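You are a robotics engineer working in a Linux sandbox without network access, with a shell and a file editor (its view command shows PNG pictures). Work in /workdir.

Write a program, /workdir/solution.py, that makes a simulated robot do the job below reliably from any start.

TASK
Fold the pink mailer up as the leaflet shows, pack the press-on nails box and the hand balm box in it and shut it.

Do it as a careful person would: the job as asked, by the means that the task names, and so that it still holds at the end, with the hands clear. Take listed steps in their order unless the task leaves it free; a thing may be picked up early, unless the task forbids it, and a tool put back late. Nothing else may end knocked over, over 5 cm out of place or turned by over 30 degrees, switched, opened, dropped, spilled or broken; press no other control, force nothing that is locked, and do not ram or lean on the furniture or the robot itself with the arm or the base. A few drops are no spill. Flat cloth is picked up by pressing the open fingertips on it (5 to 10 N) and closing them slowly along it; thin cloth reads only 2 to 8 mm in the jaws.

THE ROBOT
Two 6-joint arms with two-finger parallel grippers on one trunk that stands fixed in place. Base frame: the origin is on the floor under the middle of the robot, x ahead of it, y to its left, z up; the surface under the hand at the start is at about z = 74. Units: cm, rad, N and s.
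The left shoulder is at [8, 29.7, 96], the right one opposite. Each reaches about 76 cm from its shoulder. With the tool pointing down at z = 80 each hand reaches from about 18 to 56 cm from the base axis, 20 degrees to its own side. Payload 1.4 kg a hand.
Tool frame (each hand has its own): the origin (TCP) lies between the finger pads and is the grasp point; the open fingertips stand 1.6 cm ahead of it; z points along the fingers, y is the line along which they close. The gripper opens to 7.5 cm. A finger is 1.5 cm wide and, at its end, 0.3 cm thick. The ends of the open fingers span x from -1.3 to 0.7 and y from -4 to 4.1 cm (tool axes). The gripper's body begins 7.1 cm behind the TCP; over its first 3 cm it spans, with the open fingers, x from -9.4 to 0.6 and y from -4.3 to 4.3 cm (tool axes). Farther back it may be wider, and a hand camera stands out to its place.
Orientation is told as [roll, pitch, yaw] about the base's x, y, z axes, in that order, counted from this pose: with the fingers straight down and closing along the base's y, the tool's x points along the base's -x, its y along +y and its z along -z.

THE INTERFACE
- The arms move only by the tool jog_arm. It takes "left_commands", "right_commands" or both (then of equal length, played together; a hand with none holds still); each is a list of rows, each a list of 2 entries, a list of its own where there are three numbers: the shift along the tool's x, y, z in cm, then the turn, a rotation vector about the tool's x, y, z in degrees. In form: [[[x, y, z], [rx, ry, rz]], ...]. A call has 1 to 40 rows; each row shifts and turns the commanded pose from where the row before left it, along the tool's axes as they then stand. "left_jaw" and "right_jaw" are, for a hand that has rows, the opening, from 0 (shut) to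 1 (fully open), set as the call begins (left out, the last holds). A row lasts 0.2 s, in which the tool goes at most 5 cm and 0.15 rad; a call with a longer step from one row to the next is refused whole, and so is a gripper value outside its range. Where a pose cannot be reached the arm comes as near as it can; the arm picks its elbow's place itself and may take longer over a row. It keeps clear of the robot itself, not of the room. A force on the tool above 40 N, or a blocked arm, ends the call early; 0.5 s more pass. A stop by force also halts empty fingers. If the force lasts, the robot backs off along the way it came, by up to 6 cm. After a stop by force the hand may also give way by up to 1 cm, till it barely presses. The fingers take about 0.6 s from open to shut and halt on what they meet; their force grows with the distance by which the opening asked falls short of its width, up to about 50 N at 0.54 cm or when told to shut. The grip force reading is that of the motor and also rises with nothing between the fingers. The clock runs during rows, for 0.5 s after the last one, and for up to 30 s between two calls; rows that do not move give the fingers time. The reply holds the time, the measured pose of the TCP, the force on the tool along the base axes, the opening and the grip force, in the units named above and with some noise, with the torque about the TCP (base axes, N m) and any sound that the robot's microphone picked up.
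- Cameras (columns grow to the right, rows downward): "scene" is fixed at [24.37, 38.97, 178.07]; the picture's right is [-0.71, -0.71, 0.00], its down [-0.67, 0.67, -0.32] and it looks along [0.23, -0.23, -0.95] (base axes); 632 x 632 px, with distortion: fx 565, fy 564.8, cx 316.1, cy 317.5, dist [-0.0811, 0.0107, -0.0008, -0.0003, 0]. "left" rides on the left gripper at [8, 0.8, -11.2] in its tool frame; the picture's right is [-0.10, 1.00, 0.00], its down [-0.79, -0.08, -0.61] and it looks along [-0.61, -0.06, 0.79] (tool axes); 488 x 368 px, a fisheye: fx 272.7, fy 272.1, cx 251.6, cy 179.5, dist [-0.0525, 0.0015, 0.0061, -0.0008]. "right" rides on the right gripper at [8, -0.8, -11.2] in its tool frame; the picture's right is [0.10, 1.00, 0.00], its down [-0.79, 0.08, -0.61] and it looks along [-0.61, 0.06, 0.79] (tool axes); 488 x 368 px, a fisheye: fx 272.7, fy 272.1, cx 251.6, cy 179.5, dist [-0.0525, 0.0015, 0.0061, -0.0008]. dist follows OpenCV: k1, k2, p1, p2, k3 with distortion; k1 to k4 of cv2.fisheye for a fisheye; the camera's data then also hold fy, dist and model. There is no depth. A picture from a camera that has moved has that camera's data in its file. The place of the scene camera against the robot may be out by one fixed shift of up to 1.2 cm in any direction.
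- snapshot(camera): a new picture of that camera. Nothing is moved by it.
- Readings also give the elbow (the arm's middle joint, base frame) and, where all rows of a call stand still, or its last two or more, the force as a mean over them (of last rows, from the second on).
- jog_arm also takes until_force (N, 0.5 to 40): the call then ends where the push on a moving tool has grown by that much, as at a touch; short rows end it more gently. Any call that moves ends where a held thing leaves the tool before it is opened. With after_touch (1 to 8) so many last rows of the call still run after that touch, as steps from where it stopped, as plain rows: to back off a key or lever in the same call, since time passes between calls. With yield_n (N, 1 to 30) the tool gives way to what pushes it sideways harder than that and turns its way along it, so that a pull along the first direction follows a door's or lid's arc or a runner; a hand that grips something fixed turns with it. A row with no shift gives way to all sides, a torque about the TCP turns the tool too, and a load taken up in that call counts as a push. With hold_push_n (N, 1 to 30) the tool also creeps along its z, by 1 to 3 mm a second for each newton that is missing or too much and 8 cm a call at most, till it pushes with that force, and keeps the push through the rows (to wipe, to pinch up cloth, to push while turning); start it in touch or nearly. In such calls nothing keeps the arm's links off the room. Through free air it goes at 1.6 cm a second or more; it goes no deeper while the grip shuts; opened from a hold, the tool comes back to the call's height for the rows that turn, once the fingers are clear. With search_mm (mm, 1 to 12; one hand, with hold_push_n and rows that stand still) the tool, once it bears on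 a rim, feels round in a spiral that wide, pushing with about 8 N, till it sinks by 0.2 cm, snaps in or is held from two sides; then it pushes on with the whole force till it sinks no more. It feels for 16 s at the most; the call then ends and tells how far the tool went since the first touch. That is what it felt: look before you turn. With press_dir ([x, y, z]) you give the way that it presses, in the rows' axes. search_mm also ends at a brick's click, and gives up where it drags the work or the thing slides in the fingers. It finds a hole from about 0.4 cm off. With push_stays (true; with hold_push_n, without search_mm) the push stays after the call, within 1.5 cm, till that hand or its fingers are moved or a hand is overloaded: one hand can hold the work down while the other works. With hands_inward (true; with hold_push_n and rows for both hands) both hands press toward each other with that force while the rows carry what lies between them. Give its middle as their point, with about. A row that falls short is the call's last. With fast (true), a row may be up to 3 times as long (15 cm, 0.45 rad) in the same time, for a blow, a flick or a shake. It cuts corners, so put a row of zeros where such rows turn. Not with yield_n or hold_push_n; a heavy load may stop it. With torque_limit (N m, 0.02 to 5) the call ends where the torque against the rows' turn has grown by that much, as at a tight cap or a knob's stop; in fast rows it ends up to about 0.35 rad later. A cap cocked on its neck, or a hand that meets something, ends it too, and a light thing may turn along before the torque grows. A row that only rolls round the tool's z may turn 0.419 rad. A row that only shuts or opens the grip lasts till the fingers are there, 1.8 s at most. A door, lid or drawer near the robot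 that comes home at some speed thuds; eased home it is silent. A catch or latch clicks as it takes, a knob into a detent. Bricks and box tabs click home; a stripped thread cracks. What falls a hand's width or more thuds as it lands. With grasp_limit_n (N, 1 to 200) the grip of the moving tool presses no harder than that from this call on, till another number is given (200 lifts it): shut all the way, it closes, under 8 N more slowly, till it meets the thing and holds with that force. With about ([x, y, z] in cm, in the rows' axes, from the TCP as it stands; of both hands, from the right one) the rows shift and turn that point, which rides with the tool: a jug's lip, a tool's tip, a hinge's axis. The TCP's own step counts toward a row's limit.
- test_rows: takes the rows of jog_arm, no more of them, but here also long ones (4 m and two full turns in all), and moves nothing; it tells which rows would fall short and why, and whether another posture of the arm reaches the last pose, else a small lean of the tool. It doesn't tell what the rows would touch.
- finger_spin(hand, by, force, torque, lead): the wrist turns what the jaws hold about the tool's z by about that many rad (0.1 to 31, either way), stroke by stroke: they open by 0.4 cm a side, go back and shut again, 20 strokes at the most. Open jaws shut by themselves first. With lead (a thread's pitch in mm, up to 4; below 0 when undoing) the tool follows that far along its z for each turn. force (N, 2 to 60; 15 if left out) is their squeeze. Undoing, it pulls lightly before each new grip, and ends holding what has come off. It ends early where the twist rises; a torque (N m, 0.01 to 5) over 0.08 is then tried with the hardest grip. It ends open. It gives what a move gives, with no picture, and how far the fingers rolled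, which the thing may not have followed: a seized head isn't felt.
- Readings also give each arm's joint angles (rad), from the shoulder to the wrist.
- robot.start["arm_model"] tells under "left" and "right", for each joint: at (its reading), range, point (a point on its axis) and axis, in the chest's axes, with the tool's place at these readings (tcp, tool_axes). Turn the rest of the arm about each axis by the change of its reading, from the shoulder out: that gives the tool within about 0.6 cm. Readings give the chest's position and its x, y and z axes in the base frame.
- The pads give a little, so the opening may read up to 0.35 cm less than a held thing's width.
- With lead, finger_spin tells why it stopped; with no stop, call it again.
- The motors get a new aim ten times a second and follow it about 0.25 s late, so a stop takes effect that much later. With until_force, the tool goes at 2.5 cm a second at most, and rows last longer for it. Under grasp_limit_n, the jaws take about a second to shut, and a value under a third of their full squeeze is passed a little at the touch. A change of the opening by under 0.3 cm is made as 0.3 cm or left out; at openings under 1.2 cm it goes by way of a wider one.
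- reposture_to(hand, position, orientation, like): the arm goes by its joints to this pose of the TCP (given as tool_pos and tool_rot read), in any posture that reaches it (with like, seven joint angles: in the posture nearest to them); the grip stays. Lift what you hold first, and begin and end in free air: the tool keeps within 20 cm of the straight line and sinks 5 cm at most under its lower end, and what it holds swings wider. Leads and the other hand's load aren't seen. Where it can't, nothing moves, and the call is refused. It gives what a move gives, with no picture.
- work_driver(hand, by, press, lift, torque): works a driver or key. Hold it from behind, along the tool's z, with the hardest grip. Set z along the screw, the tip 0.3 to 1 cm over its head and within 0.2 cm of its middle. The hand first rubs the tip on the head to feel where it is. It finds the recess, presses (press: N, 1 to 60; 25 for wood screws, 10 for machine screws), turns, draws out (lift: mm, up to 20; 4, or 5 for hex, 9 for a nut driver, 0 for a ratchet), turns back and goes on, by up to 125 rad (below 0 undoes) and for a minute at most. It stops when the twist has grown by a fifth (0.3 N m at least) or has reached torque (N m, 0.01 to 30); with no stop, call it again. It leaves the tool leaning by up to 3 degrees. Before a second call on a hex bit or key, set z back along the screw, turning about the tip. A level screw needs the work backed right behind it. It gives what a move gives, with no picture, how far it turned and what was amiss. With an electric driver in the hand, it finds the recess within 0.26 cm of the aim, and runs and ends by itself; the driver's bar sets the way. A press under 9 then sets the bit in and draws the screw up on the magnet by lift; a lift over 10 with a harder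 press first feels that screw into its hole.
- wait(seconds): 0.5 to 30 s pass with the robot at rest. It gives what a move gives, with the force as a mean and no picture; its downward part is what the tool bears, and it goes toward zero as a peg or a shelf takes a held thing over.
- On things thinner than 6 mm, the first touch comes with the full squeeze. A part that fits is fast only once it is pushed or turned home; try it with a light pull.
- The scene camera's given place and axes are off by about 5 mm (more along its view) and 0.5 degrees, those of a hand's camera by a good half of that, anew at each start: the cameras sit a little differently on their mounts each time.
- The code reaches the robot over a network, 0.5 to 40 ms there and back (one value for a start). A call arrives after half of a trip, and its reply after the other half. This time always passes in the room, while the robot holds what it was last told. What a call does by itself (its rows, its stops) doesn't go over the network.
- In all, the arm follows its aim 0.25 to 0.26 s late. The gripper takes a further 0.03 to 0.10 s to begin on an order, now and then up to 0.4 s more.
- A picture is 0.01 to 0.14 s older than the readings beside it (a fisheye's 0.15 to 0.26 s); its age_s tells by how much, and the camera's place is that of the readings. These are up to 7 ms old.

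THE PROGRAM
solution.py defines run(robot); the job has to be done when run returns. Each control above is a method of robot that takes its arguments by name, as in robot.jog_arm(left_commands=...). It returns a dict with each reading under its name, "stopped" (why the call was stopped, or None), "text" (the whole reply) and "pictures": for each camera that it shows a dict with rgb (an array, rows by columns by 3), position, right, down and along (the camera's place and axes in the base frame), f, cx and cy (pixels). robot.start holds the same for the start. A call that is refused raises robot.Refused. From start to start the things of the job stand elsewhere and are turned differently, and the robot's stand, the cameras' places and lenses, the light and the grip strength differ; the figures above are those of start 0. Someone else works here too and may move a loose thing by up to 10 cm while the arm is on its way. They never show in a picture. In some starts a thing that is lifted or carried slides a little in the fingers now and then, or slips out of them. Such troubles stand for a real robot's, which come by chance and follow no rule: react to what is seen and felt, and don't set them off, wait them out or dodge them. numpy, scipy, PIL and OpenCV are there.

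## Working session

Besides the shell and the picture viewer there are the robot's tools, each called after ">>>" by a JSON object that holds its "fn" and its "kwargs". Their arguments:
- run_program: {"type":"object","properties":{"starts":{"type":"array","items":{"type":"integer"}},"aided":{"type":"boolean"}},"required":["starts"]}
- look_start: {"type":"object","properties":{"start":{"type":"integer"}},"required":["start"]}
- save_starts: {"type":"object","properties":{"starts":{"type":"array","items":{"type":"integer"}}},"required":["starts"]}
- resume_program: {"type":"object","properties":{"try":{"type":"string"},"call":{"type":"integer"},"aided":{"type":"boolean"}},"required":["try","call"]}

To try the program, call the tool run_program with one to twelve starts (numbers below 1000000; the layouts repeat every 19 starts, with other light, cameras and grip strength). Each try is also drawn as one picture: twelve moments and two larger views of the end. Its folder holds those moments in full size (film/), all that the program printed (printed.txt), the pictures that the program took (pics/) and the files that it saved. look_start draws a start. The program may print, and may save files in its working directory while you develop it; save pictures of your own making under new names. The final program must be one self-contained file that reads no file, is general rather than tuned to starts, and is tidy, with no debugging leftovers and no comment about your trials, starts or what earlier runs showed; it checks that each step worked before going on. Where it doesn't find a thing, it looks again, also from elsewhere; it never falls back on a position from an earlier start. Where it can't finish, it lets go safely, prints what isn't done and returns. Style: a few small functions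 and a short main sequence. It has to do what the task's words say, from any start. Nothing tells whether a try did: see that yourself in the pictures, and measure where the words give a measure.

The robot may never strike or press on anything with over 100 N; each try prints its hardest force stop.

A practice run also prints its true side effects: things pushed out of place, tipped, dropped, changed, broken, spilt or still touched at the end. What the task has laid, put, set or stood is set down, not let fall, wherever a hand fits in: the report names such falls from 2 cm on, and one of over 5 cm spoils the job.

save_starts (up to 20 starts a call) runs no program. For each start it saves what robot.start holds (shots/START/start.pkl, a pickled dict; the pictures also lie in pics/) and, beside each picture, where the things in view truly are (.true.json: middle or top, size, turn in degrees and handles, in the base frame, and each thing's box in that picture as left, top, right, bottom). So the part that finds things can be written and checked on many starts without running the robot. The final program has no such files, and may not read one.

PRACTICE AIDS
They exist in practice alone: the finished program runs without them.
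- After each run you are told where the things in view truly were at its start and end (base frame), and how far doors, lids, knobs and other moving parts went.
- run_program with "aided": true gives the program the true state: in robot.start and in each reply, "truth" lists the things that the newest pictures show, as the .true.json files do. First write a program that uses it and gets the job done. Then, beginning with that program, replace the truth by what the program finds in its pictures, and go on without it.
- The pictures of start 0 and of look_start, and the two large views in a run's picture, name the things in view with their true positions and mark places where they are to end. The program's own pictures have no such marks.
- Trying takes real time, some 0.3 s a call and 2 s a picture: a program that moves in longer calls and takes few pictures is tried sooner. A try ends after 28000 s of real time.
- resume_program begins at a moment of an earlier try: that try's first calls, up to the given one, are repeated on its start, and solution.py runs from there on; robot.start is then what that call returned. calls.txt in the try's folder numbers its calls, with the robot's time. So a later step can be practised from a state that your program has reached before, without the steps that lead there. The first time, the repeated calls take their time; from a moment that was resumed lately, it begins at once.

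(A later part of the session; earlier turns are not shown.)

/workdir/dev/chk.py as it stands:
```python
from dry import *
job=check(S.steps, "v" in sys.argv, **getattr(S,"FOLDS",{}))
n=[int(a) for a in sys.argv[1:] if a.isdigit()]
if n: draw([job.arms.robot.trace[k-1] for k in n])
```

```bash
cd /workdir/dev && ls && wc -l p[0-9]*.py aid.py dry.py chk.py && cat p1_geo.py p2_rig.py
```

```text
L.py
L0.py
S.py
aid.py
aid0.py
cal2.pkl
cal2.py
cal3.py
cal4.pkl
cal4.py
cal5.py
cal6.py
calls.py
chk.py
dry.py
dv.py
e5.py
e6.py
e7.py
e8.py
e9.py
mk.sh
old
ov.py
p1_geo.py
p2_rig.py
p3_model.py
p4_see.py
p5_eyes.py
p6_job.py
p7_fold.py
p8_pack.py
p9_shut.py
r1.txt
r2.txt
r3.txt
r4.txt
robot_dev.py
roof.py
roof2.py
roof3.py
roof4.py
roof5.py
sheet.py
t.py
t2.py
t3.py
t4.py
t5.py
t6.py
t7.py
t8.py
tb.py
vis1.pkl
vis1.py
vis2.py
  136 p1_geo.py
   98 p2_rig.py
   74 p3_model.py
  137 p4_see.py
   74 p5_eyes.py
  207 p6_job.py
  296 p7_fold.py
  143 p8_pack.py
   85 p9_shut.py
  107 aid.py
  134 dry.py
    4 chk.py
 1495 total
"""Fold a die-cut mailer from its flat blank with two arms, pack two cartons in it and tuck its lid shut."""
import re
from contextlib import suppress

import cv2
import numpy as np
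from numpy.linalg import inv, norm
from scipy.ndimage import map_coordinates
from scipy.optimize import least_squares
from scipy.spatial.transform import Rotation

# ---------------------------------------------------------------- geometry

TABLE = 74.0
X, Y, Z = np.eye(3)
DOWN = np.diag([-1.0, 1.0, -1.0])


def unit(v):
    return np.asarray(v, float) / norm(v)


def cos(degrees):
    return np.cos(np.radians(degrees))


def sin(degrees):
    return np.sin(np.radians(degrees))


def turn(axis, degrees=1.0):
    return cv2.Rodrigues(np.radians(np.asarray(axis, float) * degrees))[0]


def turn_vector(R):
    return Rotation.from_matrix(R).as_rotvec(degrees=True)


def pose(R=np.eye(3), p=(0, 0, 0)):
    T = np.eye(4)
    T[:3, :3], T[:3, 3] = R, p
    return T


def flat_pose(x, y, yaw, z=TABLE):
    return pose(turn(Z, yaw), (x, y, z))


def apply(T, points):
    return np.asarray(points, float) @ T[:3, :3].T + T[:3, 3]


def between(A, B, t):
    return pose(A[:3, :3] @ turn(turn_vector(A[:3, :3].T @ B[:3, :3]), t), A[:3, 3] * (1 - t) + B[:3, 3] * t)


def aim(fingers, camera_side):
    """Tool axes with the fingers along one direction and the camera toward another."""
    z = unit(fingers)
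    y = unit(np.cross(z, camera_side))
    return np.array([np.cross(y, z), y, z]).T


def leaning(lean, bearing):
    """Tool axes that lean from the upright toward a bearing, with the camera on that side."""
    side = turn(Z, bearing) @ X
    return aim(-side * sin(lean) - Z * cos(lean), side * cos(lean) - Z * sin(lean))


# ---------------------------------------------------------------- arms

HANDS = ("left", "right")
SIDE = {"left": -1, "right": 1}
OTHER = {"left": "right", "right": "left"}
JOINT_LOW = np.degrees([-2.5, -1.536, 0.44, -1.536, 0.035, -2.059])
JOINT_HIGH = np.degrees([1.28, 2.059, 3.054, 1.536, 3.107, 2.059])
JOINT_LAG = np.array([0.25, 0.8, 0.6, 0.3, 0.28, 0.35])
JOINT_SAG = np.array([0, 0, 0.2, 0, 0, 0])
JOINT_STIFFNESS = np.array([80, 80, 80, 10, 10, 10])
UPPER_ARM, FOREARM, FOREARM_BEND = 26.4, np.hypot(24.5, 6.0), np.arctan2(6.0, 24.5)
WRIST_TO_TCP = np.array([4.4, 0, 16.63])
FLANGE = turn(Y, 90)
TIP = np.array([0.4, 0, 1.6])
OPEN = 7.5


def shoulder(hand):
    return np.array([6, -30 * SIDE[hand], 96.0])


def forward(hand, q):
    s = SIDE[hand]
    R1 = turn(Z, s * q[0])
    R3 = R1 @ turn(Y, q[1] + q[2] - 90)
    R4 = R3 @ turn(Y, q[3])
    wrist = R1 @ [2 + UPPER_ARM * sin(q[1]), 0, UPPER_ARM * cos(q[1])] + R3 @ [24.5, 0, 6] + R4 @ [7.4, 0, 0]
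    R = R4 @ turn(Z, s * (90 - q[4])) @ turn(X, s * q[5]) @ FLANGE
    return pose(R, shoulder(hand) + wrist + R @ WRIST_TO_TCP)


def inverse(hand, T):
    s = SIDE[hand]
    wrist = apply(T, -WRIST_TO_TCP) - shoulder(hand)
    yaw = np.arctan2(wrist[1], wrist[0])
    R = turn(Z, -np.degrees(yaw)) @ T[:3, :3] @ FLANGE.T
    pitch = np.arctan2(-R[0, 0], -R[2, 0]) + np.pi / 2
    swing, roll = np.arcsin(R[1, 0]), np.arctan2(-R[1, 2], R[1, 1])
    r, z = np.hypot(wrist[0], wrist[1]) - 2 - 7.4 * np.cos(pitch), wrist[2] + 7.4 * np.sin(pitch)
    elbow = np.arccos(np.clip((r * r + z * z - UPPER_ARM ** 2 - FOREARM ** 2) / (2 * UPPER_ARM * FOREARM), -1, 1))
    lift = np.arctan2(r, z) - np.arctan2(FOREARM * np.sin(elbow), UPPER_ARM + FOREARM * np.cos(elbow))
    elbow += FOREARM_BEND
    return np.degrees([s * yaw, lift, elbow, pitch + np.pi / 2 - lift - elbow, np.pi / 2 - s * swing, s * roll])


def pushing(hand, T, force, tip=TIP):
    """The pose to aim at so that the soft arm, held up at T, pushes there with this force (N)."""
    q = inverse(hand, T)
    levers = [(apply(forward(hand, q + dq), tip) - apply(forward(hand, q - dq), tip)) / np.radians(200) for dq in np.eye(6)]
    return forward(hand, q + np.degrees(np.dot(levers, force) / JOINT_STIFFNESS))


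def raised(T, height):
    return pose(p=height * Z) @ T


def landing(hand, T, force):
    """A path that comes down softly at T and then presses there."""
    return [raised(T, 1), raised(T, 0.45), T] + [pushing(hand, T, -f * Z) for f in np.linspace(0, force, int(force / 4) + 2)[1:]]


def reaching(hand, point, least=0):
    """The pose with the fingertips at a point, leaning toward the shoulder as far as the reach asks for."""
    out = (point - shoulder(hand)) * [1, 1, 0]
    lean = np.clip(2 * (norm(out) - 42), least, 45)
    axes = aim(unit(out) * sin(lean) - Z * cos(lean), -out)
    return pose(axes, point - axes @ TIP)


class Arms:
    """Moves both hands along true poses, making up for joint friction and joint offsets."""

    def __init__(self, robot):
        self.robot, self.reply = robot, robot.start
        self.offset = {h: np.zeros(6) for h in HANDS}
        self.drive = {h: np.zeros(6) for h in HANDS}
        self.sent = {h: self.read_pose(h) for h in HANDS}
        self.goal = dict(self.sent)
        self.heard = ""

    def read_pose(self, hand):
        R = Rotation.from_euler("xyz", self.reply[hand + "_tool_rot"]).as_matrix() @ DOWN
        return pose(R, self.reply[hand + "_tool_pos"])

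    def where(self, hand):
        return forward(hand, inverse(hand, self.read_pose(hand)) + self.offset[hand])

    def room(self, hand, *poses):
        """Degrees left to the nearest joint limit; below zero a pose is out of reach."""
        q = np.array([inverse(hand, T) for T in poses]) - self.offset[hand]
        return min((q - JOINT_LOW).min(), (JOINT_HIGH - q).min())

    def opening(self, hand):
        return self.reply[hand + "_gripper_width"]

    def squeeze(self, hand):
        return self.reply[hand + "_finger_force"]

    def set_offsets(self, offsets):
        for hand, offset in offsets.items():
            self.goal[hand] = forward(hand, inverse(hand, self.goal[hand]) + offset - self.offset[hand])
            self.offset[hand] = offset

    def take(self, reply):
        self.reply = reply
        self.heard += reply["text"]

    def wait(self, seconds):
        self.take(self.robot.wait(seconds=seconds))

    def reposture(self, hand, T):
        rpy = Rotation.from_matrix(T[:3, :3] @ DOWN).as_euler("xyz")
        with suppress(self.robot.Refused):
            self.take(self.robot.reposture_to(hand=hand, position=T[:3, 3].tolist(), orientation=rpy.tolist()))
            self.sent[hand] = self.goal[hand] = T

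    def command(self, hand, T):
        """The pose to ask for so that the hand, coming from its last goal, stops at T."""
        q = inverse(hand, T)
        self.drive[hand] = np.clip(self.drive[hand] + (q - inverse(hand, self.goal[hand])) / 0.3, -1, 1)
        self.goal[hand] = T
        return forward(hand, q - self.offset[hand] + JOINT_LAG * self.drive[hand] - JOINT_SAG)

    def row(self, hand, T):
        T = self.command(hand, T)
        step = inv(self.sent[hand]) @ T
        share = min(1, 4.9 / (norm(step[:3, 3]) + 1e-9), 8.5 / (norm(turn_vector(step[:3, :3])) + 1e-9))
        step = between(np.eye(4), step, share)
        self.sent[hand] = self.sent[hand] @ step
        return [step[:3, 3].tolist(), turn_vector(step[:3, :3]).tolist()]

    def move(self, paths, speed=18.0, jaws=None, hold=0, **options):
        """Run each hand through its list of poses (cm/s); jaws gives openings in cm. False if cut short."""
        points = {}
        for hand, path in paths.items():
            points[hand] = []
            for A, B in zip([self.goal[hand]] + path, path or [self.goal[hand]]):
                step = inv(A) @ B
                n = int(max(norm(step[:3, 3]) * 5 / speed, norm(turn_vector(step[:3, :3])) / 7.5)) + 1
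                points[hand] += [between(A, B, (k + 1) / n) for k in range(n)]
        count = max(map(len, points.values()), default=0) + hold
        options.update({h + "_jaw": width / 7.5 for h, width in (jaws or {}).items()})
        done = 0
        while done < count:
            rows = {h + "_commands": [self.row(h, p[min(k, len(p) - 1)]) for k in range(done, min(done + 40, count))]
                    for h, p in points.items()}
            self.take(self.robot.jog_arm(**rows, **options))
            stopped = self.reply["stopped"] or ""
            let_go = re.search(r"row (\d+).*held thing", stopped)
            done += int(let_go[1]) if let_go else 40
            if let_go:
                points, count = {hand: points.get(hand, [self.goal[hand]]) for hand in HANDS}, max(count, done + 1)
                self.rest(HANDS)
            elif stopped or "out of reach" in self.reply["text"]:
                self.rest(HANDS if stopped else points)
                return False
        return True

    def rest(self, hands):
        """After a call that was cut short, aim the hands at where they are."""
        stopped = self.reply["stopped"]
        for hand in hands:
            if not stopped:
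                self.reposture(hand, self.read_pose(hand))
            self.sent[hand], self.goal[hand] = self.read_pose(hand), self.where(hand)
```

```bash
cd /workdir/dev && cat p3_model.py p4_see.py
```

```text
# ---------------------------------------------------------------- the mailer's die cut
# Mailer axes: x to its right, y toward its lid, z up; the origin is under the middle of its floor.

CARD = 0.3
HALF_LENGTH, HALF_DEPTH, HEIGHT = 9.32, 5.65, 5.81
EAR_HINGE, EAR_LENGTH = 8.98, 5.17
RIM, INNER = 0.67, 5.6
WING_HINGE, LID, TUCK = 8.2, 11.0, 5.1
EAR_OUTLINE = [(0.35, 0), (0.35, 4.77), (0.75, EAR_LENGTH), (4.18, EAR_LENGTH), (5.47, 2.62), (5.62, 0)]
WING_OUTLINE = [(0.26, 0), (0.7, 1.3), (1.5, 2.4), (2.55, 3.3), (5, 4.8), (8.65, 4.8), (10.34, 0)]


def die_cut():
    """Each panel's parent, hinge frame in that parent, and outline (along the hinge, away from it)."""
    def mirrored(*half):
        return np.vstack([half, np.array(half)[::-1] * [-1, 1]])

    def strip(half, depth):
        return mirrored((half, 0), (half, depth))

    def end_flap(parent, end, hinge, outline):
        return parent, flat_pose(end * hinge, 0, -90 * end, 0), np.array(outline) * [-end, 1]

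    panels = {"floor": (None, flat_pose(0, 0, 0, CARD / 2), strip(HALF_LENGTH, 2 * HALF_DEPTH) - [0, HALF_DEPTH]),
              "front": ("floor", flat_pose(0, -HALF_DEPTH, 180, 0), strip(EAR_HINGE, 5.75)),
              "back": ("floor", flat_pose(0, HALF_DEPTH, 0, 0), strip(EAR_HINGE, HEIGHT)),
              "lid": ("back", flat_pose(0, HEIGHT, 0, 0), strip(WING_HINGE, LID)),
              "tuck": ("lid", flat_pose(0, LID, 0, 0), mirrored((7.7, 0), (7.7, 3.2), (7.1, 4.5), (5.8, TUCK)))}
    for side, s in SIDE.items():
        panels[side + " outer"] = "floor", flat_pose(s * HALF_LENGTH, 0, -90 * s, 0), strip(5.82, HEIGHT)
        panels[side + " rim"] = side + " outer", flat_pose(0, HEIGHT, 0, 0), strip(5.38, RIM)
        panels[side + " inner"] = side + " rim", flat_pose(0, RIM, 0, 0), mirrored((5.38, 0), (5.15, INNER))
        panels[side + " front ear"] = end_flap("front", -s, EAR_HINGE, EAR_OUTLINE)
        panels[side + " back ear"] = end_flap("back", s, EAR_HINGE, EAR_OUTLINE)
        panels[side + " wing"] = end_flap("lid", s, WING_HINGE, WING_OUTLINE)
    return panels


PANELS = die_cut()
FLAT = dict.fromkeys(PANELS, 0.0)
PLACE = ("x", "y", "yaw")


def mailer_frame(shape):
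    return flat_pose(*(shape[k] for k in PLACE))


def changed(shape, keys, amounts):
    return {**shape, **{k: shape[k] + a for k, a in zip(keys, amounts)}}


def panel_frames(shape):
    """Where each panel is, for a shape: the mailer's x, y and yaw and the angle of each fold."""
    frames = {None: mailer_frame(shape)}
    for name, (parent, hinge, _) in PANELS.items():
        frames[name] = frames[parent] @ hinge @ pose(turn(X, shape[name]))
    return frames


def along_outline(outline):
    corners = np.c_[outline, np.zeros(len(outline))]
    return np.vstack([np.linspace(a, b, int(norm(b - a) / 0.6) + 1, endpoint=False)
                      for a, b in zip(corners, np.roll(corners, -1, 0))])


EDGES = {name: along_outline(panel[2]) for name, panel in PANELS.items()}


def mailer_faces(shape, eye):
    """Points round the face of each panel that is turned toward the eye."""
    frames = panel_frames(shape)
    return [apply(frames[n], e + Z * CARD / 2 * np.sign((eye - frames[n][:3, 3]) @ frames[n][:3, 2])) for n, e in EDGES.items()]


# ---------------------------------------------------------------- pictures

COLOURS = {"grey": (0.03, -0.05), "wood": (0.16, -0.29), "pink": (0.3, -0.01), "red": (0.9, 0.05),
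           "purple": (0.25, 0.3), "green": (-0.25, -0.18), "teal": (-0.45, 0.05), "blue": (-0.3, 0.4)}
CELL = 0.4
GRID = np.stack(np.meshgrid(np.arange(-10, 100, CELL), np.arange(-70, 80, CELL), 0), -1)[:, :, 0]


def cells(points):
    return (np.asarray(points)[..., :2] - GRID[0, 0, :2]) / CELL


def best_match(evidence, outlines_at, yaws):
    """Slide and turn a figure over a map of evidence. Returns the share of it that is borne out, its x, y and yaw."""
    found = []
    for yaw in yaws:
        outlines = [outline[:, :2] / CELL for outline in outlines_at(yaw)]
        low, high = np.vstack(outlines).min(0), np.vstack(outlines).max(0)
        figure = np.zeros((high - low + 2).astype(int)[::-1], np.float32)
        for outline in outlines:
            cv2.fillPoly(figure, [np.round(outline - low).astype(np.int32)], 1)
        _, score, _, corner = cv2.minMaxLoc(cv2.matchTemplate(evidence, figure / figure.sum(), cv2.TM_CCORR))
        found.append((score, *((corner - low) * CELL + GRID[0, 0, :2]), yaw))
    return max(found)


def colour_masks(rgb, level):
    """Sort the pixels by hue (log red and log blue over green), allowing for the camera's colour cast."""
    hue = level[..., [0, 2]] - level[..., [1]]
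    lit, known = rgb.max(2) > 45, np.array(list(COLOURS.values()), np.float32)
    for _ in range(2):
        label = np.argmin([((hue - c) ** 2).sum(2) for c in known], 0)
        casts = [np.median(hue[lit & (label == k)] - known[k], 0) for k in range(3) if (lit & (label == k)).sum() > 2000]
        hue = hue - np.sum(casts, 0) / 3
    return {name: np.where(lit, label, 0) == k for k, name in enumerate(COLOURS)}


def opened(mask, size):
    return cv2.morphologyEx(mask.astype(np.uint8), cv2.MORPH_OPEN, np.ones((size, size), np.uint8)) > 0


def distance_to(mask):
    return cv2.distanceTransform((~mask).astype(np.uint8), cv2.DIST_L2, cv2.DIST_MASK_PRECISE)


def sample(image, pixels):
    return map_coordinates(image, [pixels[..., 1], pixels[..., 0]], output=float, order=1, mode="nearest")


def largest(mask):
    _, labels, stats, _ = cv2.connectedComponentsWithStats(mask.astype(np.uint8))
    return labels == 1 + np.argmax(np.r_[stats[1:, cv2.CC_STAT_AREA], 0])


def camera_frame(picture):
    axes = np.array([picture[k] for k in ("right", "down", "along")]).T
    return pose(Rotation.from_matrix(axes).as_matrix(), picture["position"])


class View:
    """One picture, its colours and its camera."""

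    def __init__(self, picture):
        self.picture = picture
        self.frame = camera_frame(picture)
        level = np.log(cv2.GaussianBlur(picture["rgb"].astype(np.float32), (0, 0), 0.8) + 8)
        self.masks = colour_masks(picture["rgb"], level)
        self.masks["wood"] &= level[..., 0] > np.percentile(level[..., 0], 85) - 0.7
        bright = np.median(level[..., 1][self.masks["wood"] | self.masks["pink"]])
        self.masks["white"] = self.masks["grey"] & (level[..., 2] > bright - 0.05)
        self.masks["black"] = self.masks["grey"] & (level[..., 1] < bright - 1.0)
        self.gradient = np.hypot(cv2.Sobel(level[..., 1], -1, 1, 0), cv2.Sobel(level[..., 1], -1, 0, 1))

    def pixels(self, points, frame=None):
        p, k = self.picture, self.picture["dist"]
        x, y, z = np.moveaxis(apply(inv(self.frame if frame is None else frame), points), -1, 0)
        r = np.hypot(x, y) + 1e-9
        t = np.arctan2(r, z) if p["model"] == "fisheye" else r / z
        scale = t * np.polyval([*(k if p["model"] == "fisheye" else k[:2])[::-1], 1], np.minimum(t * t, 2.5)) / r
        return np.stack([x * scale * p["f"] + p["cx"], y * scale * p["fy"] + p["cy"]], -1)

    def from_above(self, image, z=TABLE):
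        """The image laid out over the cells of GRID, as if all that it shows were at height z."""
        pixels = self.pixels(GRID + z * Z).astype(np.float32)
        return cv2.remap(image.astype(np.float32), pixels, None, cv2.INTER_LINEAR)

    def draw(self, faces, frame=None, line=cv2.FILLED):
        image = np.zeros(self.picture["rgb"].shape[:2], np.uint8)
        for face in faces:
            cv2.drawContours(image, [np.round(self.pixels(face, frame)).astype(np.int32)], 0, 1, line)
        return image > 0


class Outline:
    """The border of one colour in a view, as a signed distance, and where nothing hides that border."""

    def __init__(self, view, inside, outside):
        self.view, self.inside = view, opened(inside, 3)
        hidden = np.pad(opened(~self.inside & ~opened(outside, 3), 5)[1:-1, 1:-1], 1, constant_values=True)
        self.outside = ~self.inside & ~hidden
        self.distance = cv2.GaussianBlur(np.minimum(distance_to(self.inside), 99) - np.minimum(distance_to(self.outside), 99), (0, 0), 1)
        self.clear = distance_to(hidden)
        self.contrast = np.clip(view.gradient - 0.15, 0, 0.5) * (self.distance < 3)

    def visible_border(self, faces, frame):
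        pixels = self.view.pixels(np.vstack(faces), frame)
        drawn = ~opened(~self.view.draw(faces, frame), 5)
        return (sample(distance_to(~drawn), pixels) < 2) & (sample(self.clear, pixels) > 3)

    def agreement(self, faces):
        """How well faces cover the colour and their edges the contrasts in it."""
        drawn, edges = self.view.draw(faces), self.view.draw(faces, line=3)
        return self.contrast[edges].sum() + (self.inside[drawn].sum() - self.outside[drawn].sum()) / 10


def card_outline(view):
    return Outline(view, view.masks["pink"], view.masks["wood"])


def fit(outlines, scene_of, spread):
    """Fit numbers (each zero, give or take its spread) so that scene_of(numbers), a list of (faces, camera frame),
    lies on the outlines. Returns the numbers and how far each border point still misses, in pixels."""
    def misses(numbers):
        return np.concatenate([sample(o.distance, o.view.pixels(np.vstack(faces)[pick], frame))
                               for o, pick, (faces, frame) in zip(outlines, picks, scene_of(numbers))])

    spread, z = np.asarray(spread, float), np.zeros(len(spread))
    for tolerance in (12, 6, 3, 1.5, 1.5):
        picks = [o.visible_border(*seen) for o, seen in zip(outlines, scene_of(z * spread))]
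        z = least_squares(lambda z: np.r_[soften(misses(z * spread), tolerance), 3 * z], z, max_nfev=8).x
    return z * spread, np.abs(misses(z * spread))


def soften(misses, tolerance):
    return np.sign(misses) * tolerance * np.sqrt(np.log1p((misses / tolerance) ** 2))
```

```bash
cd /workdir/dev && cat p5_eyes.py p6_job.py
```

```text
def nudged(T, numbers):
    """T turned about its own origin by three numbers and shifted by three more."""
    return pose(turn(numbers[:3]) @ T[:3, :3], T[:3, 3] + numbers[3:6])


def fingertip_shift(view, tool):
    """How far a hand's camera sits from its given place (tool axes), judged by the open fingertips."""
    tips, seen = np.array([[0.6, -3.98, 1.6], [0.6, 3.98, 1.6]]), []
    for x, y in view.pixels(apply(tool, tips)).astype(int):
        patch = cv2.GaussianBlur(view.picture["rgb"][y - 25:y + 35, x - 35:x + 35, 0], (0, 0), 0.8)
        patch = cv2.resize(patch, None, fx=4, fy=4, interpolation=cv2.INTER_CUBIC)
        rows, columns = np.nonzero(largest(opened(patch <= np.percentile(patch, [5, 60]) @ [0.6, 0.4], 9)))
        seen.append([x - 35 + (columns[rows < rows.min() + 8].mean() - 1.5) / 4, y - 25 + (rows.min() - 1.5) / 4])
    return least_squares(lambda shift: (view.pixels(apply(tool, tips - shift)) - seen).ravel(), np.zeros(3)).x


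class Eyes:
    """The three cameras, with what has been learnt about their true places."""

    def __init__(self, robot, arms):
        self.robot, self.arms = robot, arms
        self.mount = {h: inv(arms.read_pose(h)) @ camera_frame(robot.start["pictures"][h]) for h in HANDS}
        self.shift = {h: np.zeros(3) for h in HANDS}
        self.scene_error = np.zeros(6)

    def raw(self, camera):
        return View(self.robot.snapshot(camera=camera)["pictures"][camera])

    def look(self, camera):
        view = self.raw(camera)
        if camera == "scene":
            view.frame = nudged(view.frame, self.scene_error)
        else:
            q = inverse(camera, view.frame @ inv(self.mount[camera])) + self.arms.offset[camera]
            view.frame = forward(camera, q) @ pose(p=self.shift[camera]) @ self.mount[camera]
        return view

    def sightings(self, hand, views, shape):
        """For each usable view of the flat blank: the joint readings and the hand's true pose."""
        tools = [view.frame @ inv(self.mount[hand]) for view in views]
        self.shift[hand] = np.clip(np.median(list(map(fingertip_shift, views, tools)), 0), -0.7, 0.7)
        mount, found = pose(p=self.shift[hand]) @ self.mount[hand], []
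        for view, tool in zip(views, tools):
            faces = mailer_faces(shape, view.frame[:3, 3])
            error, misses = fit([card_outline(view)], lambda e: [(faces, nudged(tool, e) @ mount)], [4, 4, 4, 1.5, 1.5, 1])
            if (misses < 1.5).sum() > max(80, 0.7 * len(misses)):
                found.append((inverse(hand, tool), nudged(tool, error)))
        return found

    def calibrate(self, views, shape):
        """Learn the joint offsets and the scene camera's error from the flat blank. False if it was not seen well."""
        seen = {hand: self.sightings(hand, views[hand], shape) for hand in views}
        if any(len(seen[hand]) < len(views[hand]) for hand in views):
            return False

        def errors(numbers):
            moved = mailer_frame(changed(shape, PLACE, numbers[:3])) @ inv(mailer_frame(shape))
            parts = [numbers[:3]]
            for hand, offset in zip(seen, numbers[3:].reshape(-1, 6)):
                parts.append(offset / [0.7, 1.2, 1.5, 3, 1.5, 4])
                for q, tool in seen[hand]:
                    miss = inv(forward(hand, q + offset)) @ moved @ tool
                    parts += [turn_vector(miss[:3, :3]) / 0.3, miss[:3, 3] / 0.1]
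            return np.concatenate(parts)

        numbers = least_squares(errors, np.zeros(3 + 6 * len(seen))).x
        self.arms.set_offsets(dict(zip(seen, numbers[3:].reshape(-1, 6))))
        shape.update(changed(shape, PLACE, numbers[:3]))
        view = self.raw("scene")
        faces = mailer_faces(shape, view.frame[:3, 3])
        self.scene_error = fit([card_outline(view)], lambda e: [(faces, nudged(view.frame, e))], [0.5] * 3 + [0.8] * 3)[0]
        return True


# ---------------------------------------------------------------- the job

CAMERAS = ("scene", "left", "right")


class Trouble(Exception):
    """A step cannot be finished."""


def insist(problem, tries, step, *arguments):
    """Repeat a step until it reports that it has worked."""
    if not any(step(*arguments) for _ in range(tries)):
        raise Trouble(problem)


def fit_mailer(outlines, shape):
    """Refine the mailer's place. Returns its shape and the share of its border that fits."""
    def scene_of(numbers):
        trial = changed(shape, PLACE + ("back",), numbers)
        return [(mailer_faces(trial, o.view.frame[:3, 3]), o.view.frame) for o in outlines]

    numbers, misses = fit(outlines, scene_of, [1, 1, 4] + [3] * (shape["back"] > 0))
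    return changed(shape, PLACE, numbers), (misses < 3).sum() / max(len(misses), 60)


def search_mailer(view, shape, turns):
    """Search a whole view for the mailer, turned by up to so many degrees. Returns its shape and how well it matches."""
    def outlines_at(yaw):
        faces = mailer_faces({**shape, "yaw": yaw}, eye)
        return [eye + (face - eye) * (TABLE - eye[2]) / (face[:, 2:] - eye[2]) - middle for face in faces]

    eye, middle = view.frame[:3, 3], mailer_frame(shape)[:3, 3]
    evidence = view.from_above(view.masks["pink"] * 1.0 - view.masks["wood"])
    score, *place = best_match(evidence, outlines_at, shape["yaw"] + np.arange(-turns, turns, 4))
    return {**shape, **dict(zip(PLACE, place))}, score


class Job:
    """The arms, the cameras and what is known about the mailer."""

    def __init__(self, robot):
        self.arms = Arms(robot)
        self.eyes = Eyes(robot, self.arms)
        self.shape = dict(FLAT, x=0, y=0, yaw=-90)
        self.spot = None
        self.filled = CARD

    def tip(self, axes, point, side=0.0):
        """The hand's pose with a fingertip (side: its place along the tool's y) at a point, all in the mailer's axes."""
        return mailer_frame(self.shape) @ pose(axes, point - axes @ (TIP + side * Y))

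    def place_of(self, hand, side=0.0):
        """Where a fingertip is, in the mailer's axes."""
        return apply(inv(mailer_frame(self.shape)) @ self.arms.where(hand), TIP + side * Y)

    def push(self, hand, T, force):
        return pushing(hand, T, turn(Z, self.shape["yaw"]) @ force)

    def go(self, hand, path, jaw=None, **options):
        return self.arms.move({hand: path}, jaws={} if jaw is None else {hand: jaw}, **options)

    def holds_card(self, hand):
        return 0.12 < self.arms.opening(hand) < 1.15

    def pinch(self, hand):
        self.go(hand, [], 0, hold=3, grasp_limit_n=200)
        return self.holds_card(hand)

    def release(self, hand, opening):
        self.go(hand, [self.arms.where(hand)])
        self.go(hand, [], opening, hold=1)

    def sweep(self, hand, stations, tip=TIP, tolerance=1.0):
        """Take a fingertip through (pose, expected force) stations, aiming farther where the card holds it back."""
        lead = np.zeros(3)
        for T, force in stations:
            for _ in range(3):
                self.go(hand, [pose(p=lead) @ pushing(hand, T, force, tip)], speed=12 if apply(T, tip)[2] > TABLE + 1.3 else 3)
                miss = apply(T, tip) - apply(self.arms.where(hand), tip)
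                lead = np.clip(lead + 0.7 * miss, (-5, -5, -1.5), (5, 5, 1.5))
                if norm(miss) < tolerance:
                    break

    def travel(self, goals, jaws):
        """Bring hands to new poses by way of a height that clears the walls."""
        def high(T):
            return raised(T, max(0, TABLE + 10 - T[2, 3]))

        now = {hand: self.arms.where(hand) for hand in goals}
        closing = {hand: width for hand, width in jaws.items() if width < self.arms.opening(hand)}
        self.arms.move({hand: [T, high(T)] for hand, T in now.items() if T[2, 3] < TABLE + 9}, 22)
        self.arms.move({hand: [high(T)] for hand, T in goals.items()}, 22, closing)
        self.arms.move({hand: [high(T), T] for hand, T in goals.items()}, jaws=jaws)

    def lookout(self, hand, farther=0):
        s = SIDE[hand]
        return self.tip(leaning(32, 90 - 125 * s), ((17 + farther) * s, -5.5, 11))

    def track(self, cameras, folds=()):
        """Fit the mailer's place and some folds to new pictures. Returns the share of its border that fits."""
        def agreement(shape):
            return sum(o.agreement(mailer_faces(shape, o.view.frame[:3, 3])) for o in outlines)

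        outlines = [card_outline(self.eyes.look(camera)) for camera in cameras]
        fits = [fit_mailer(outlines, self.shape)]
        if fits[0][1] < 0.65 and cameras[0] == "scene":
            fits.append(fit_mailer(outlines, search_mailer(outlines[0].view, self.shape, 40)[0]))
        self.shape, share = max(fits, key=lambda found: found[1])
        for fold in folds:
            angles = sorted(range(-51, 94 if fold == "lid" else 121, 3), key=lambda a: abs(a - self.shape[fold]))
            self.shape = max(({**self.shape, fold: a} for a in angles), key=agreement)
        if folds:
            self.shape, share = fit_mailer(outlines, self.shape)
        return share

    def watch(self, hand, *folds):
        self.travel({hand: self.lookout(hand, 6)}, {hand: OPEN})
        self.track(["scene", hand], folds)

    def inspect(self, *folds):
        self.travel({hand: self.lookout(hand) for hand in HANDS}, dict.fromkeys(HANDS, OPEN))
        self.track(CAMERAS, folds)


# ---------------------------------------------------------------- setting out

def clear_view(job):
    for hand, s in SIDE.items():
        job.arms.reposture(hand, pose(turn(Z, -45 * s) @ DOWN, (22, -50 * s, 100)))


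def find_blank(job):
    """Look for the flat blank with the scene camera and, failing that, with each hand's."""
    for camera in CAMERAS * 2:
        if camera in HANDS:
            job.go(camera, [pose(leaning(10, 180), (30, -18 * SIDE[camera], 102))], OPEN, hold=2)
        view = job.eyes.look(camera)
        shape, score = search_mailer(view, job.shape, 180)
        if score > 0.45:
            job.shape = fit_mailer([card_outline(view)], shape)[0]
            return
        clear_view(job)
    raise Trouble("the mailer was not found")


def work_spot(job):
    """The place for the blank that suits the arms best and leaves room round it, also for the hands."""
    def cost(spot):
        least_room = sample(room, cells(apply(flat_pose(*spot), points))).min()
        return norm((np.array(spot) - (37, 11, -87)) * (6, 1, 1)) + 30 * max(0, 1.6 - least_room)

    view = job.eyes.look("scene")
    blank = distance_to(view.draw(mailer_faces(job.shape, 200 * Z))) < 6
    taken = opened(view.from_above(~view.masks["wood"] & ~blank) > 0.5, 4) & (GRID[..., 0] > 25)
    room = distance_to(taken) * CELL
    hands = [(-31, 0, 0), (-31, 8, 0), (25, -2, 0), (25, 2, 0), (17.5, 9, 0), (17.5, 12, 0)]
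    points = np.vstack(mailer_faces(dict(FLAT, x=0, y=0, yaw=0), 200 * Z) + [hands])
    return min(((x, y, yaw) for x in range(35, 38) for y in range(4, 30) for yaw in range(-93, -80, 3)), key=cost)


def drag_blank(job):
    """Slide the blank toward the work spot under a pressed fingertip of each hand."""
    paths, places = {}, [between(mailer_frame(job.shape), flat_pose(*job.spot), t) for t in np.linspace(0, 1, 12)]
    for hand, point in (("left", (-5, 9, CARD)), ("right", (16, 1, CARD))):
        way = [reaching(hand, apply(place, point)) for place in places]
        pull = (way[-1] - way[0])[:3, 3]
        pressed = [pushing(hand, T, pull * min(4, k + 1) / max(norm(pull), 1) - 7 * Z) for k, T in enumerate(way)]
        paths[hand] = [raised(way[0], 4)] + landing(hand, way[0], 7) + pressed + [pressed[-1], way[-1], raised(way[-1], 7)]
    job.arms.move({hand: path[:1] for hand, path in paths.items()}, jaws=dict.fromkeys(HANDS, 0))
    job.arms.move(paths)


def settle_blank(job, tolerance):
    for _ in range(6):
        if norm((np.array([job.shape[key] for key in PLACE]) - job.spot) * (1, 0.5, 0.3)) < tolerance:
            return
        drag_blank(job)
        find_blank(job)


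def calibrate(job):
    """Look at the flat blank from the kinds of pose in which the hands will work. True if it was seen well."""
    settle_blank(job, 1)
    middle = flat_pose(np.clip(job.shape["x"], 32, 38), job.shape["y"], -90)
    flips = {hand: np.array([s, 1, 1]) for hand, s in SIDE.items()}
    views = {hand: [] for hand in HANDS}
    for fingers, camera, point in (((-0.5, 0.1, -1), (1, -0.4, 0), (9, -3, 10)),
                                   ((-0.6, 0.1, -1), (0, -1, 0), (12, 5, 9)),
                                   ((-0.1, 0.35, -1), (0, -1, 0), (11, 1, 10))):
        paths = {hand: [middle @ pose(aim(f * fingers, f * camera), f * point)] for hand, f in flips.items()}
        job.arms.move(paths, speed=24, jaws=dict.fromkeys(HANDS, OPEN), hold=1)
        for hand in HANDS:
            views[hand].append(job.eyes.raw(hand))
    if job.eyes.calibrate(views, job.shape):
        return True
    clear_view(job)
    find_blank(job)
    return False


def set_out_blank(job):
    clear_view(job)
    find_blank(job)
    job.spot = work_spot(job)
    insist("the hands' cameras could not make out the mailer", 3, calibrate, job)
```

```bash
cd /workdir/dev && cat p7_fold.py
```

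```text
# ---------------------------------------------------------------- folding

FREE_EDGES = {"front": ((-2.9, -11.4, 0), -X),
              **{f"{side} {panel}": ((s * x, y, 0), -Y) for side, s in SIDE.items()
                 for panel, x, y in (("inner", 21.4, 0), ("outer", 21.4, 0), ("back ear", 14.15, 8.2))}}


class Crease:
    """Poses of an open hand that straddles a crease, given by where its outer fingertip is."""

    def __init__(self, job, panel, lean, back, opening):
        point, camera = FREE_EDGES[panel]
        self.panel, self.lean, self.back, self.opening = panel, lean, back, opening
        self.frame = panel_frames({**job.shape, panel: 0})[panel]
        inward = inv(self.frame) @ mailer_frame(job.shape)
        self.camera = X * np.sign(inward[0, :3] @ camera)
        self.along, self.length, _ = apply(inward, point)
        self.finger = TIP - self.camera[0] * opening / 2 * Y

    def at(self, angle, radius):
        lean = np.interp(angle, (10, 80), np.broadcast_to(self.lean, 2))
        axes = turn(X, -self.back) @ aim(-Z * cos(lean) - self.camera * sin(lean), self.camera)
        return self.frame @ pose(axes, turn(X, angle) @ [self.along, radius, -CARD / 2] - axes @ self.finger)

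    def way(self, angle):
        return self.frame[:3, :3] @ turn(X, angle) @ Z

    def swung(self, T, angle):
        return self.frame @ pose(turn(X, angle)) @ inv(self.frame) @ T


def nip_edge(job, panel):
    """Pinch a flat panel between its edge and the card behind its crease and tip it up, so that a gap stays under its edge."""
    def room(choice):
        crease = Crease(job, panel, choice[1], 1.3, OPEN)
        return min(8, job.arms.room(choice[0], *(crease.swung(crease.at(0, crease.length), a) for a in (0, 42))))

    across = FREE_EDGES[panel][0][0]
    hand, lean = max([(h, lean) for h in HANDS[::-1 if across > 0 else 1] for lean in (10, 18, 26)], key=room)
    crease, other = Crease(job, panel, lean, 1.3, OPEN), OTHER[hand]
    aside = job.lookout(other, 0 if SIDE[hand] * across > -5 else 16)
    job.travel({hand: raised(crease.at(0, crease.length + 0.4), 2.5), other: aside}, {hand: OPEN})
    job.arms.wait(0.5)
    if job.track([hand]) > 0.5:
        crease = Crease(job, panel, lean, 1.3, OPEN)
        start = crease.at(0, crease.length + 0.4)
        job.go(hand, [raised(start, 2.5)] * 2 + landing(hand, start, 16))
        job.go(hand, [pushing(hand, crease.swung(start, a), -16 * Z, crease.finger * [1, -min(a / 8, 0.8), 1])
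                      for a in (0.3, 0.6, 0.9, 1.2, 5, 11, 18, 25, 32, 39, 39.5, 40)], 0, grasp_limit_n=7.9)
        held = job.arms.opening(hand) > (3 if job.arms.squeeze(hand) > 1 else crease.length - 0.5)
        job.go(hand, [crease.swung(start, 38)] * 2 + [raised(crease.swung(start, 25), 4)], OPEN, grasp_limit_n=200)
        if held:
            job.shape[panel] = 14
            return True
    job.inspect()
    settle_blank(job, 3.5)
    return False


def lift_edge(job, panel):
    insist(f"the {panel} panel would not lift", 10, nip_edge, job, panel)


def pin(job, hand, axes, point, force, jaw=OPEN):
    pinned = job.tip(axes, point)
    job.travel({hand: raised(pinned, 2)}, {hand: jaw})
    job.go(hand, landing(hand, pinned, force))


def fold_over(job, hand, crease, force, limit):
    """Slip a finger under a lifted panel, press the panel over to an angle and let it spring back."""
    length, first, rest = crease.length, max(0, job.shape[crease.panel] - 30), 0.62 * limit - 10
    bite = 0.8 + 0.13 * length
    job.travel({hand: crease.at(first + 80 / length, length + 1.1)}, {hand: crease.opening})
    job.go(hand, [crease.at(first + rise / length, length + beyond)
                  for rise, beyond in ((33, 0.9), (17, 0.8), (17, 0.1), (22, -bite / 3), (33, -2 * bite / 3))])
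    angles = [a for a in (15, *np.linspace(35, limit, limit // 26), limit) if a > first + 10]
    job.sweep(hand, [(crease.at(a, length - bite), force * crease.way(np.clip(a - 10, 70, 150))) for a in angles], crease.finger)
    job.arms.wait(3.5)
    job.shape[crease.panel] = rest
    job.go(hand, [crease.at(a, length - bite) for a in np.linspace(limit, 0.65 * rest, 6)] + [crease.at(0.65 * rest, length + 2)])


def stands(job, panel):
    """Whether a panel that was folded over has sprung back to upright. If it still lies flat, its edge is lifted anew."""
    job.inspect(panel)
    if job.shape[panel] < 13:
        lift_edge(job, panel)
    return job.shape[panel] > 77


def fold_front(job):
    pin(job, "right", leaning(37, 0), (7.7, 5, CARD), 19)
    fold_over(job, "left", Crease(job, "front", 30, 8, OPEN), 4.5, 160)
    job.shape.update({side + " front ear": -35 for side in HANDS})
    return stands(job, "front")


def fold_back_ear(job, hand):
    if hand == "left":
        pin(job, "right", leaning(28, -30), (5.5, 7, CARD), 9)
    else:
        pin(job, "left", leaning(12, -100), (-6, 15, CARD), 9)
    fold_over(job, hand, Crease(job, hand + " back ear", 15, 35, 4), 1, 173)
    return stands(job, hand + " back ear")


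def hold_front(job, hand, along, press):
    """Pinch the standing front wall and bear down on it."""
    job.travel({hand: job.tip(leaning(32, 90 - 90 * SIDE[hand]), (along * SIDE[hand], -HALF_DEPTH, 3.5))}, {hand: 3.5})
    if job.pinch(hand):
        job.go(hand, [pushing(hand, job.arms.where(hand), -press * Z)])
    return job.holds_card(hand)


def swing_flap(job, hand, panel, heights, lean, first, force):
    """Turn an upright flap right round with one finger and pinch it to its wall, so that it springs back to square.
    Returns the width of that pinch."""
    def at(angle, gap=4.5):
        radius = np.interp(abs(angle), (20, 90, 120, 177), (3.85, 3.15, 2.6, 2))
        point = np.interp(angle, (50, 120), heights) * np.sign(frame[2, 0]), radius * cos(angle), radius * sin(angle) - gap / 2
        axes = leaning(lean, job.shape["yaw"] + 90 - 90 * SIDE[hand] + np.interp(angle, (70, 130), (twist, 3)))
        return pose(axes, apply(frame, point) - axes @ TIP)

    def station(angle):
        give = 0.35 * force * cos(angle - 10) * frame[:3, 2]
        return pose(p=give) @ at(angle), force * frame[:3, :3] @ turn(X, angle - 20) @ Z

    frame, twist, away = panel_frames({**job.shape, panel: 0})[panel], 6, pose(p=-(3 + 3.5 * cos(lean)) * Z)
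    while twist < 24 and job.arms.room(hand, at(first) @ away, at(20), at(70) @ away) < 8:
        twist += 2
    job.travel({hand: at(first) @ away}, {hand: 4.5})
    job.go(hand, [at(first)])
    job.sweep(hand, [station(angle) for angle in range(124, first + 70, -25)[::-1]], tolerance=0.8)
    job.go(hand, [at(177, 0)], 0, hold=2)
    job.arms.wait(3.5)
    width = job.arms.opening(hand)
    job.go(hand, [at(angle) for angle in (120, 105, 90, 70)] + [at(70) @ away], 4.5)
    return width


def swung_in(job, panel, width):
    """Whether a flap is folded: two layers were pinched or, where the pinch was too shallow to tell, it looks square."""
    if 0.4 < width < 1.15:
        job.shape[panel] = 99
        job.inspect()
        return True
    job.inspect(panel)
    return 0.27 < width < 1.15 and job.shape[panel] > 85


def fold_front_ear(job, hand):
    panel, other = hand + " front ear", OTHER[hand]
    width = swing_flap(job, hand, panel, (3.35, 3.35), 32, -95, 1) if hold_front(job, other, 6.2, 3) else 0
    job.release(other, 3)
    return swung_in(job, panel, width)


def swing_held(job, hand, panel, angle, push=0, press=0):
    """Turn a panel that a hand holds to an angle, pushing along the way and pressing down (N)."""
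    hinge, start = panel_frames(job.shape)[panel], job.arms.where(hand)
    path = [hinge @ pose(turn(X, a)) @ inv(hinge) @ start for a in np.linspace(0, angle - job.shape[panel], 12)]
    job.go(hand, [pushing(hand, T, push * unit(np.cross(hinge[:3, 0], (T - hinge)[:3, 3])) - press * Z) for T in path[1:]])
    job.shape[panel] = angle


def raise_back(job):
    """Turn the back wall up by its left ear, as far as one grip allows. True if it is upright; the ear is then still held."""
    ear = panel_frames({**job.shape, "left back ear": 92})["left back ear"]
    grip = pose(leaning(-8, job.shape["yaw"] - 90), apply(ear, (3.6, 3.4, 0)))
    job.travel({"left": raised(grip, 6.5)}, {"left": 4})
    pin(job, "right", leaning(30, 0), (4.3, 0, CARD), 14, 0)
    job.go("left", [grip])
    if job.pinch("left"):
        swing_held(job, "left", "back", min(job.shape["back"] + 65, 87), push=2.5)
        if job.shape["back"] > 77:
            job.watch("right", "back")
        if job.shape["back"] > 77:
            swing_held(job, "left", "back", 88, press=4)
            return True
        job.arms.wait(3)
    if job.holds_card("left"):
        swing_held(job, "left", "back", 0.63 * job.shape["back"] - 10)
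    job.release("left", 2.5)
    job.go("left", [job.arms.where("left") @ pose(p=-6 * Z)])
    job.inspect("back")
    return False


def hold_side(job, hand):
    """Take the mailer over by pinching one side, which keeps the back wall up and the mailer from turning."""
    job.watch(hand, "back")
    if job.shape["back"] < 78:
        job.release("left", 3.5)
        job.inspect("back")
        insist("the back wall would not stand", 6, raise_back, job)
    grip = job.tip(leaning(33, -90), (8.6 * SIDE[hand], 0.1, 0.9))
    job.travel({hand: raised(grip, 6.5)}, {hand: 4.5})
    job.go(hand, [raised(grip, 1), grip], speed=10)
    job.release(OTHER[hand] if job.pinch(hand) else hand, 3.5)
    return job.holds_card(hand)


def carry(job, hand, x, y):
    """Slide the mailer, held by one side, to a place square to the robot. True if it is there and still held."""
    if not job.holds_card(hand):
        insist(f"the mailer's {hand} side could not be held", 3, hold_side, job, hand)
    job.watch(OTHER[hand])
    start = job.arms.where(hand)
    end = flat_pose(x, y, -88) @ inv(mailer_frame(job.shape)) @ start
    job.go(hand, [start, raised(start, 0.4), raised(end, 0.4), raised(end, -0.4)], speed=10)
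    job.go(hand, [pushing(hand, job.arms.where(hand), -6 * Z)])
    job.shape.update(x=x, y=y, yaw=-88)
    job.watch(OTHER[hand])
    return job.holds_card(hand) and norm((job.shape["x"] - x, job.shape["y"] - y)) < 2


def roll_side(job, hand):
    """Push a side flap upright, roll the hand about its outer fingertip so that the inner one breaks the rim's crease,
    and pinch the doubled wall flat near its foot. True if it is between the fingers."""
    def at(out, up, roll, lean=33):
        return job.tip(turn(Y, s * roll) @ leaning(lean, -90), (s * (HALF_LENGTH + out), -0.4, up), -s * gap / 2)

    def press_on(T, push, press):
        job.arms.move({hand: [job.push(hand, T, (-s * push, 0, -press))], other: [job.push(other, held, (s * push, 0, -6))]}, 10)

    s, gap, other = SIDE[hand], 3.3, OTHER[hand]
    held = job.arms.where(other)
    job.travel({hand: at(14, 4, 45, 10)}, {hand: gap})
    job.go(hand, [at(7, 5.3, 50, 20), at(2, 5.4, 50)], speed=10)
    for roll, push, press in ((50, 3.5, 1), (35, 4, 3), (18, 3.5, 4.5), (0, 2.5, 5.5)):
        press_on(at(0, 5 + roll / 150, roll), push, press)
    if job.place_of(hand)[2] < 6.2:
        press_on(at(0.4, 2.8, 0), 0, 3)
        job.arms.wait(3)
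        for _ in range(4):
            job.go(hand, [pushing(hand, job.tip(leaning(24, -90), (s * (HALF_LENGTH - 1), -1.2, 1.4)), -2 * Z)], gap)
            if job.pinch(hand) and job.arms.opening(hand) > 0.65:
                return True
            if job.arms.opening(hand) < 1:
                break
    job.release(hand, gap)
    job.go(hand, [raised(job.arms.where(hand), 7 - job.place_of(hand)[2]), at(7, 6, 50, 20), at(14, 4, 45, 10)])
    return False


def seat_tabs(job, hand):
    """Ease the pinch on a doubled wall and draw it down. True once its tabs have clicked into their slots."""
    job.arms.heard = ""
    start = job.arms.where(hand)
    for grip in (7.9, 6, 7.9, 10, 4.5):
        job.go(hand, [job.arms.where(hand)], 0, hold=1, grasp_limit_n=grip)
        for press in (9, 13, 17, 21):
            job.go(hand, [pushing(hand, start, -press * Z)], speed=8)
            if "click" in job.arms.heard:
                job.go(hand, [job.arms.where(hand)], 0, grasp_limit_n=200)
                return True
        job.release(hand, 2)
        job.go(hand, [start])
        job.pinch(hand)
    return False


def fold_side(job, hand, y):
    outer, other = hand + " outer", OTHER[hand]
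    insist("the mailer could not be moved", 4, carry, job, other, 38.5, y)
    if job.shape[outer] < 25:
        fold_over(job, hand, Crease(job, outer, (10, 28), 35, 4), 1, 94)
        job.watch(hand, outer)
    if job.shape[outer] < 25 or not roll_side(job, hand):
        return False
    if not seat_tabs(job, hand):
        raise Trouble(f"the {hand} wall's tabs would not click home")
    job.shape.update({f"{hand} {panel}": 90 for panel in ("outer", "rim", "inner", "front ear", "back ear")}, front=90, back=89)
    job.release(other, 3.5)
    return True


def fold_mailer(job):
    set_out_blank(job)
    for panel in ("right inner", "right back ear", "left inner", "left back ear", "front"):
        lift_edge(job, panel)
    job.inspect()
    insist("the front wall would not stand", 4, fold_front, job)
    for hand in HANDS:
        insist(f"the {hand} front ear would not fold in", 4, fold_front_ear, job, hand)
    for hand in HANDS:
        insist(f"the {hand} back ear would not fold in", 4, fold_back_ear, job, hand)
    insist("the back wall would not stand", 6, raise_back, job)
    for hand, y in (("left", job.shape["y"]), ("right", min(job.shape["y"] + 3, 23))):
        insist(f"the {hand} wall would not fold", 5, fold_side, job, hand, y)
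    insist("the mailer could not be moved", 4, carry, job, "right", 34, 15)
    job.release("right", 3.5)
    job.inspect()
```

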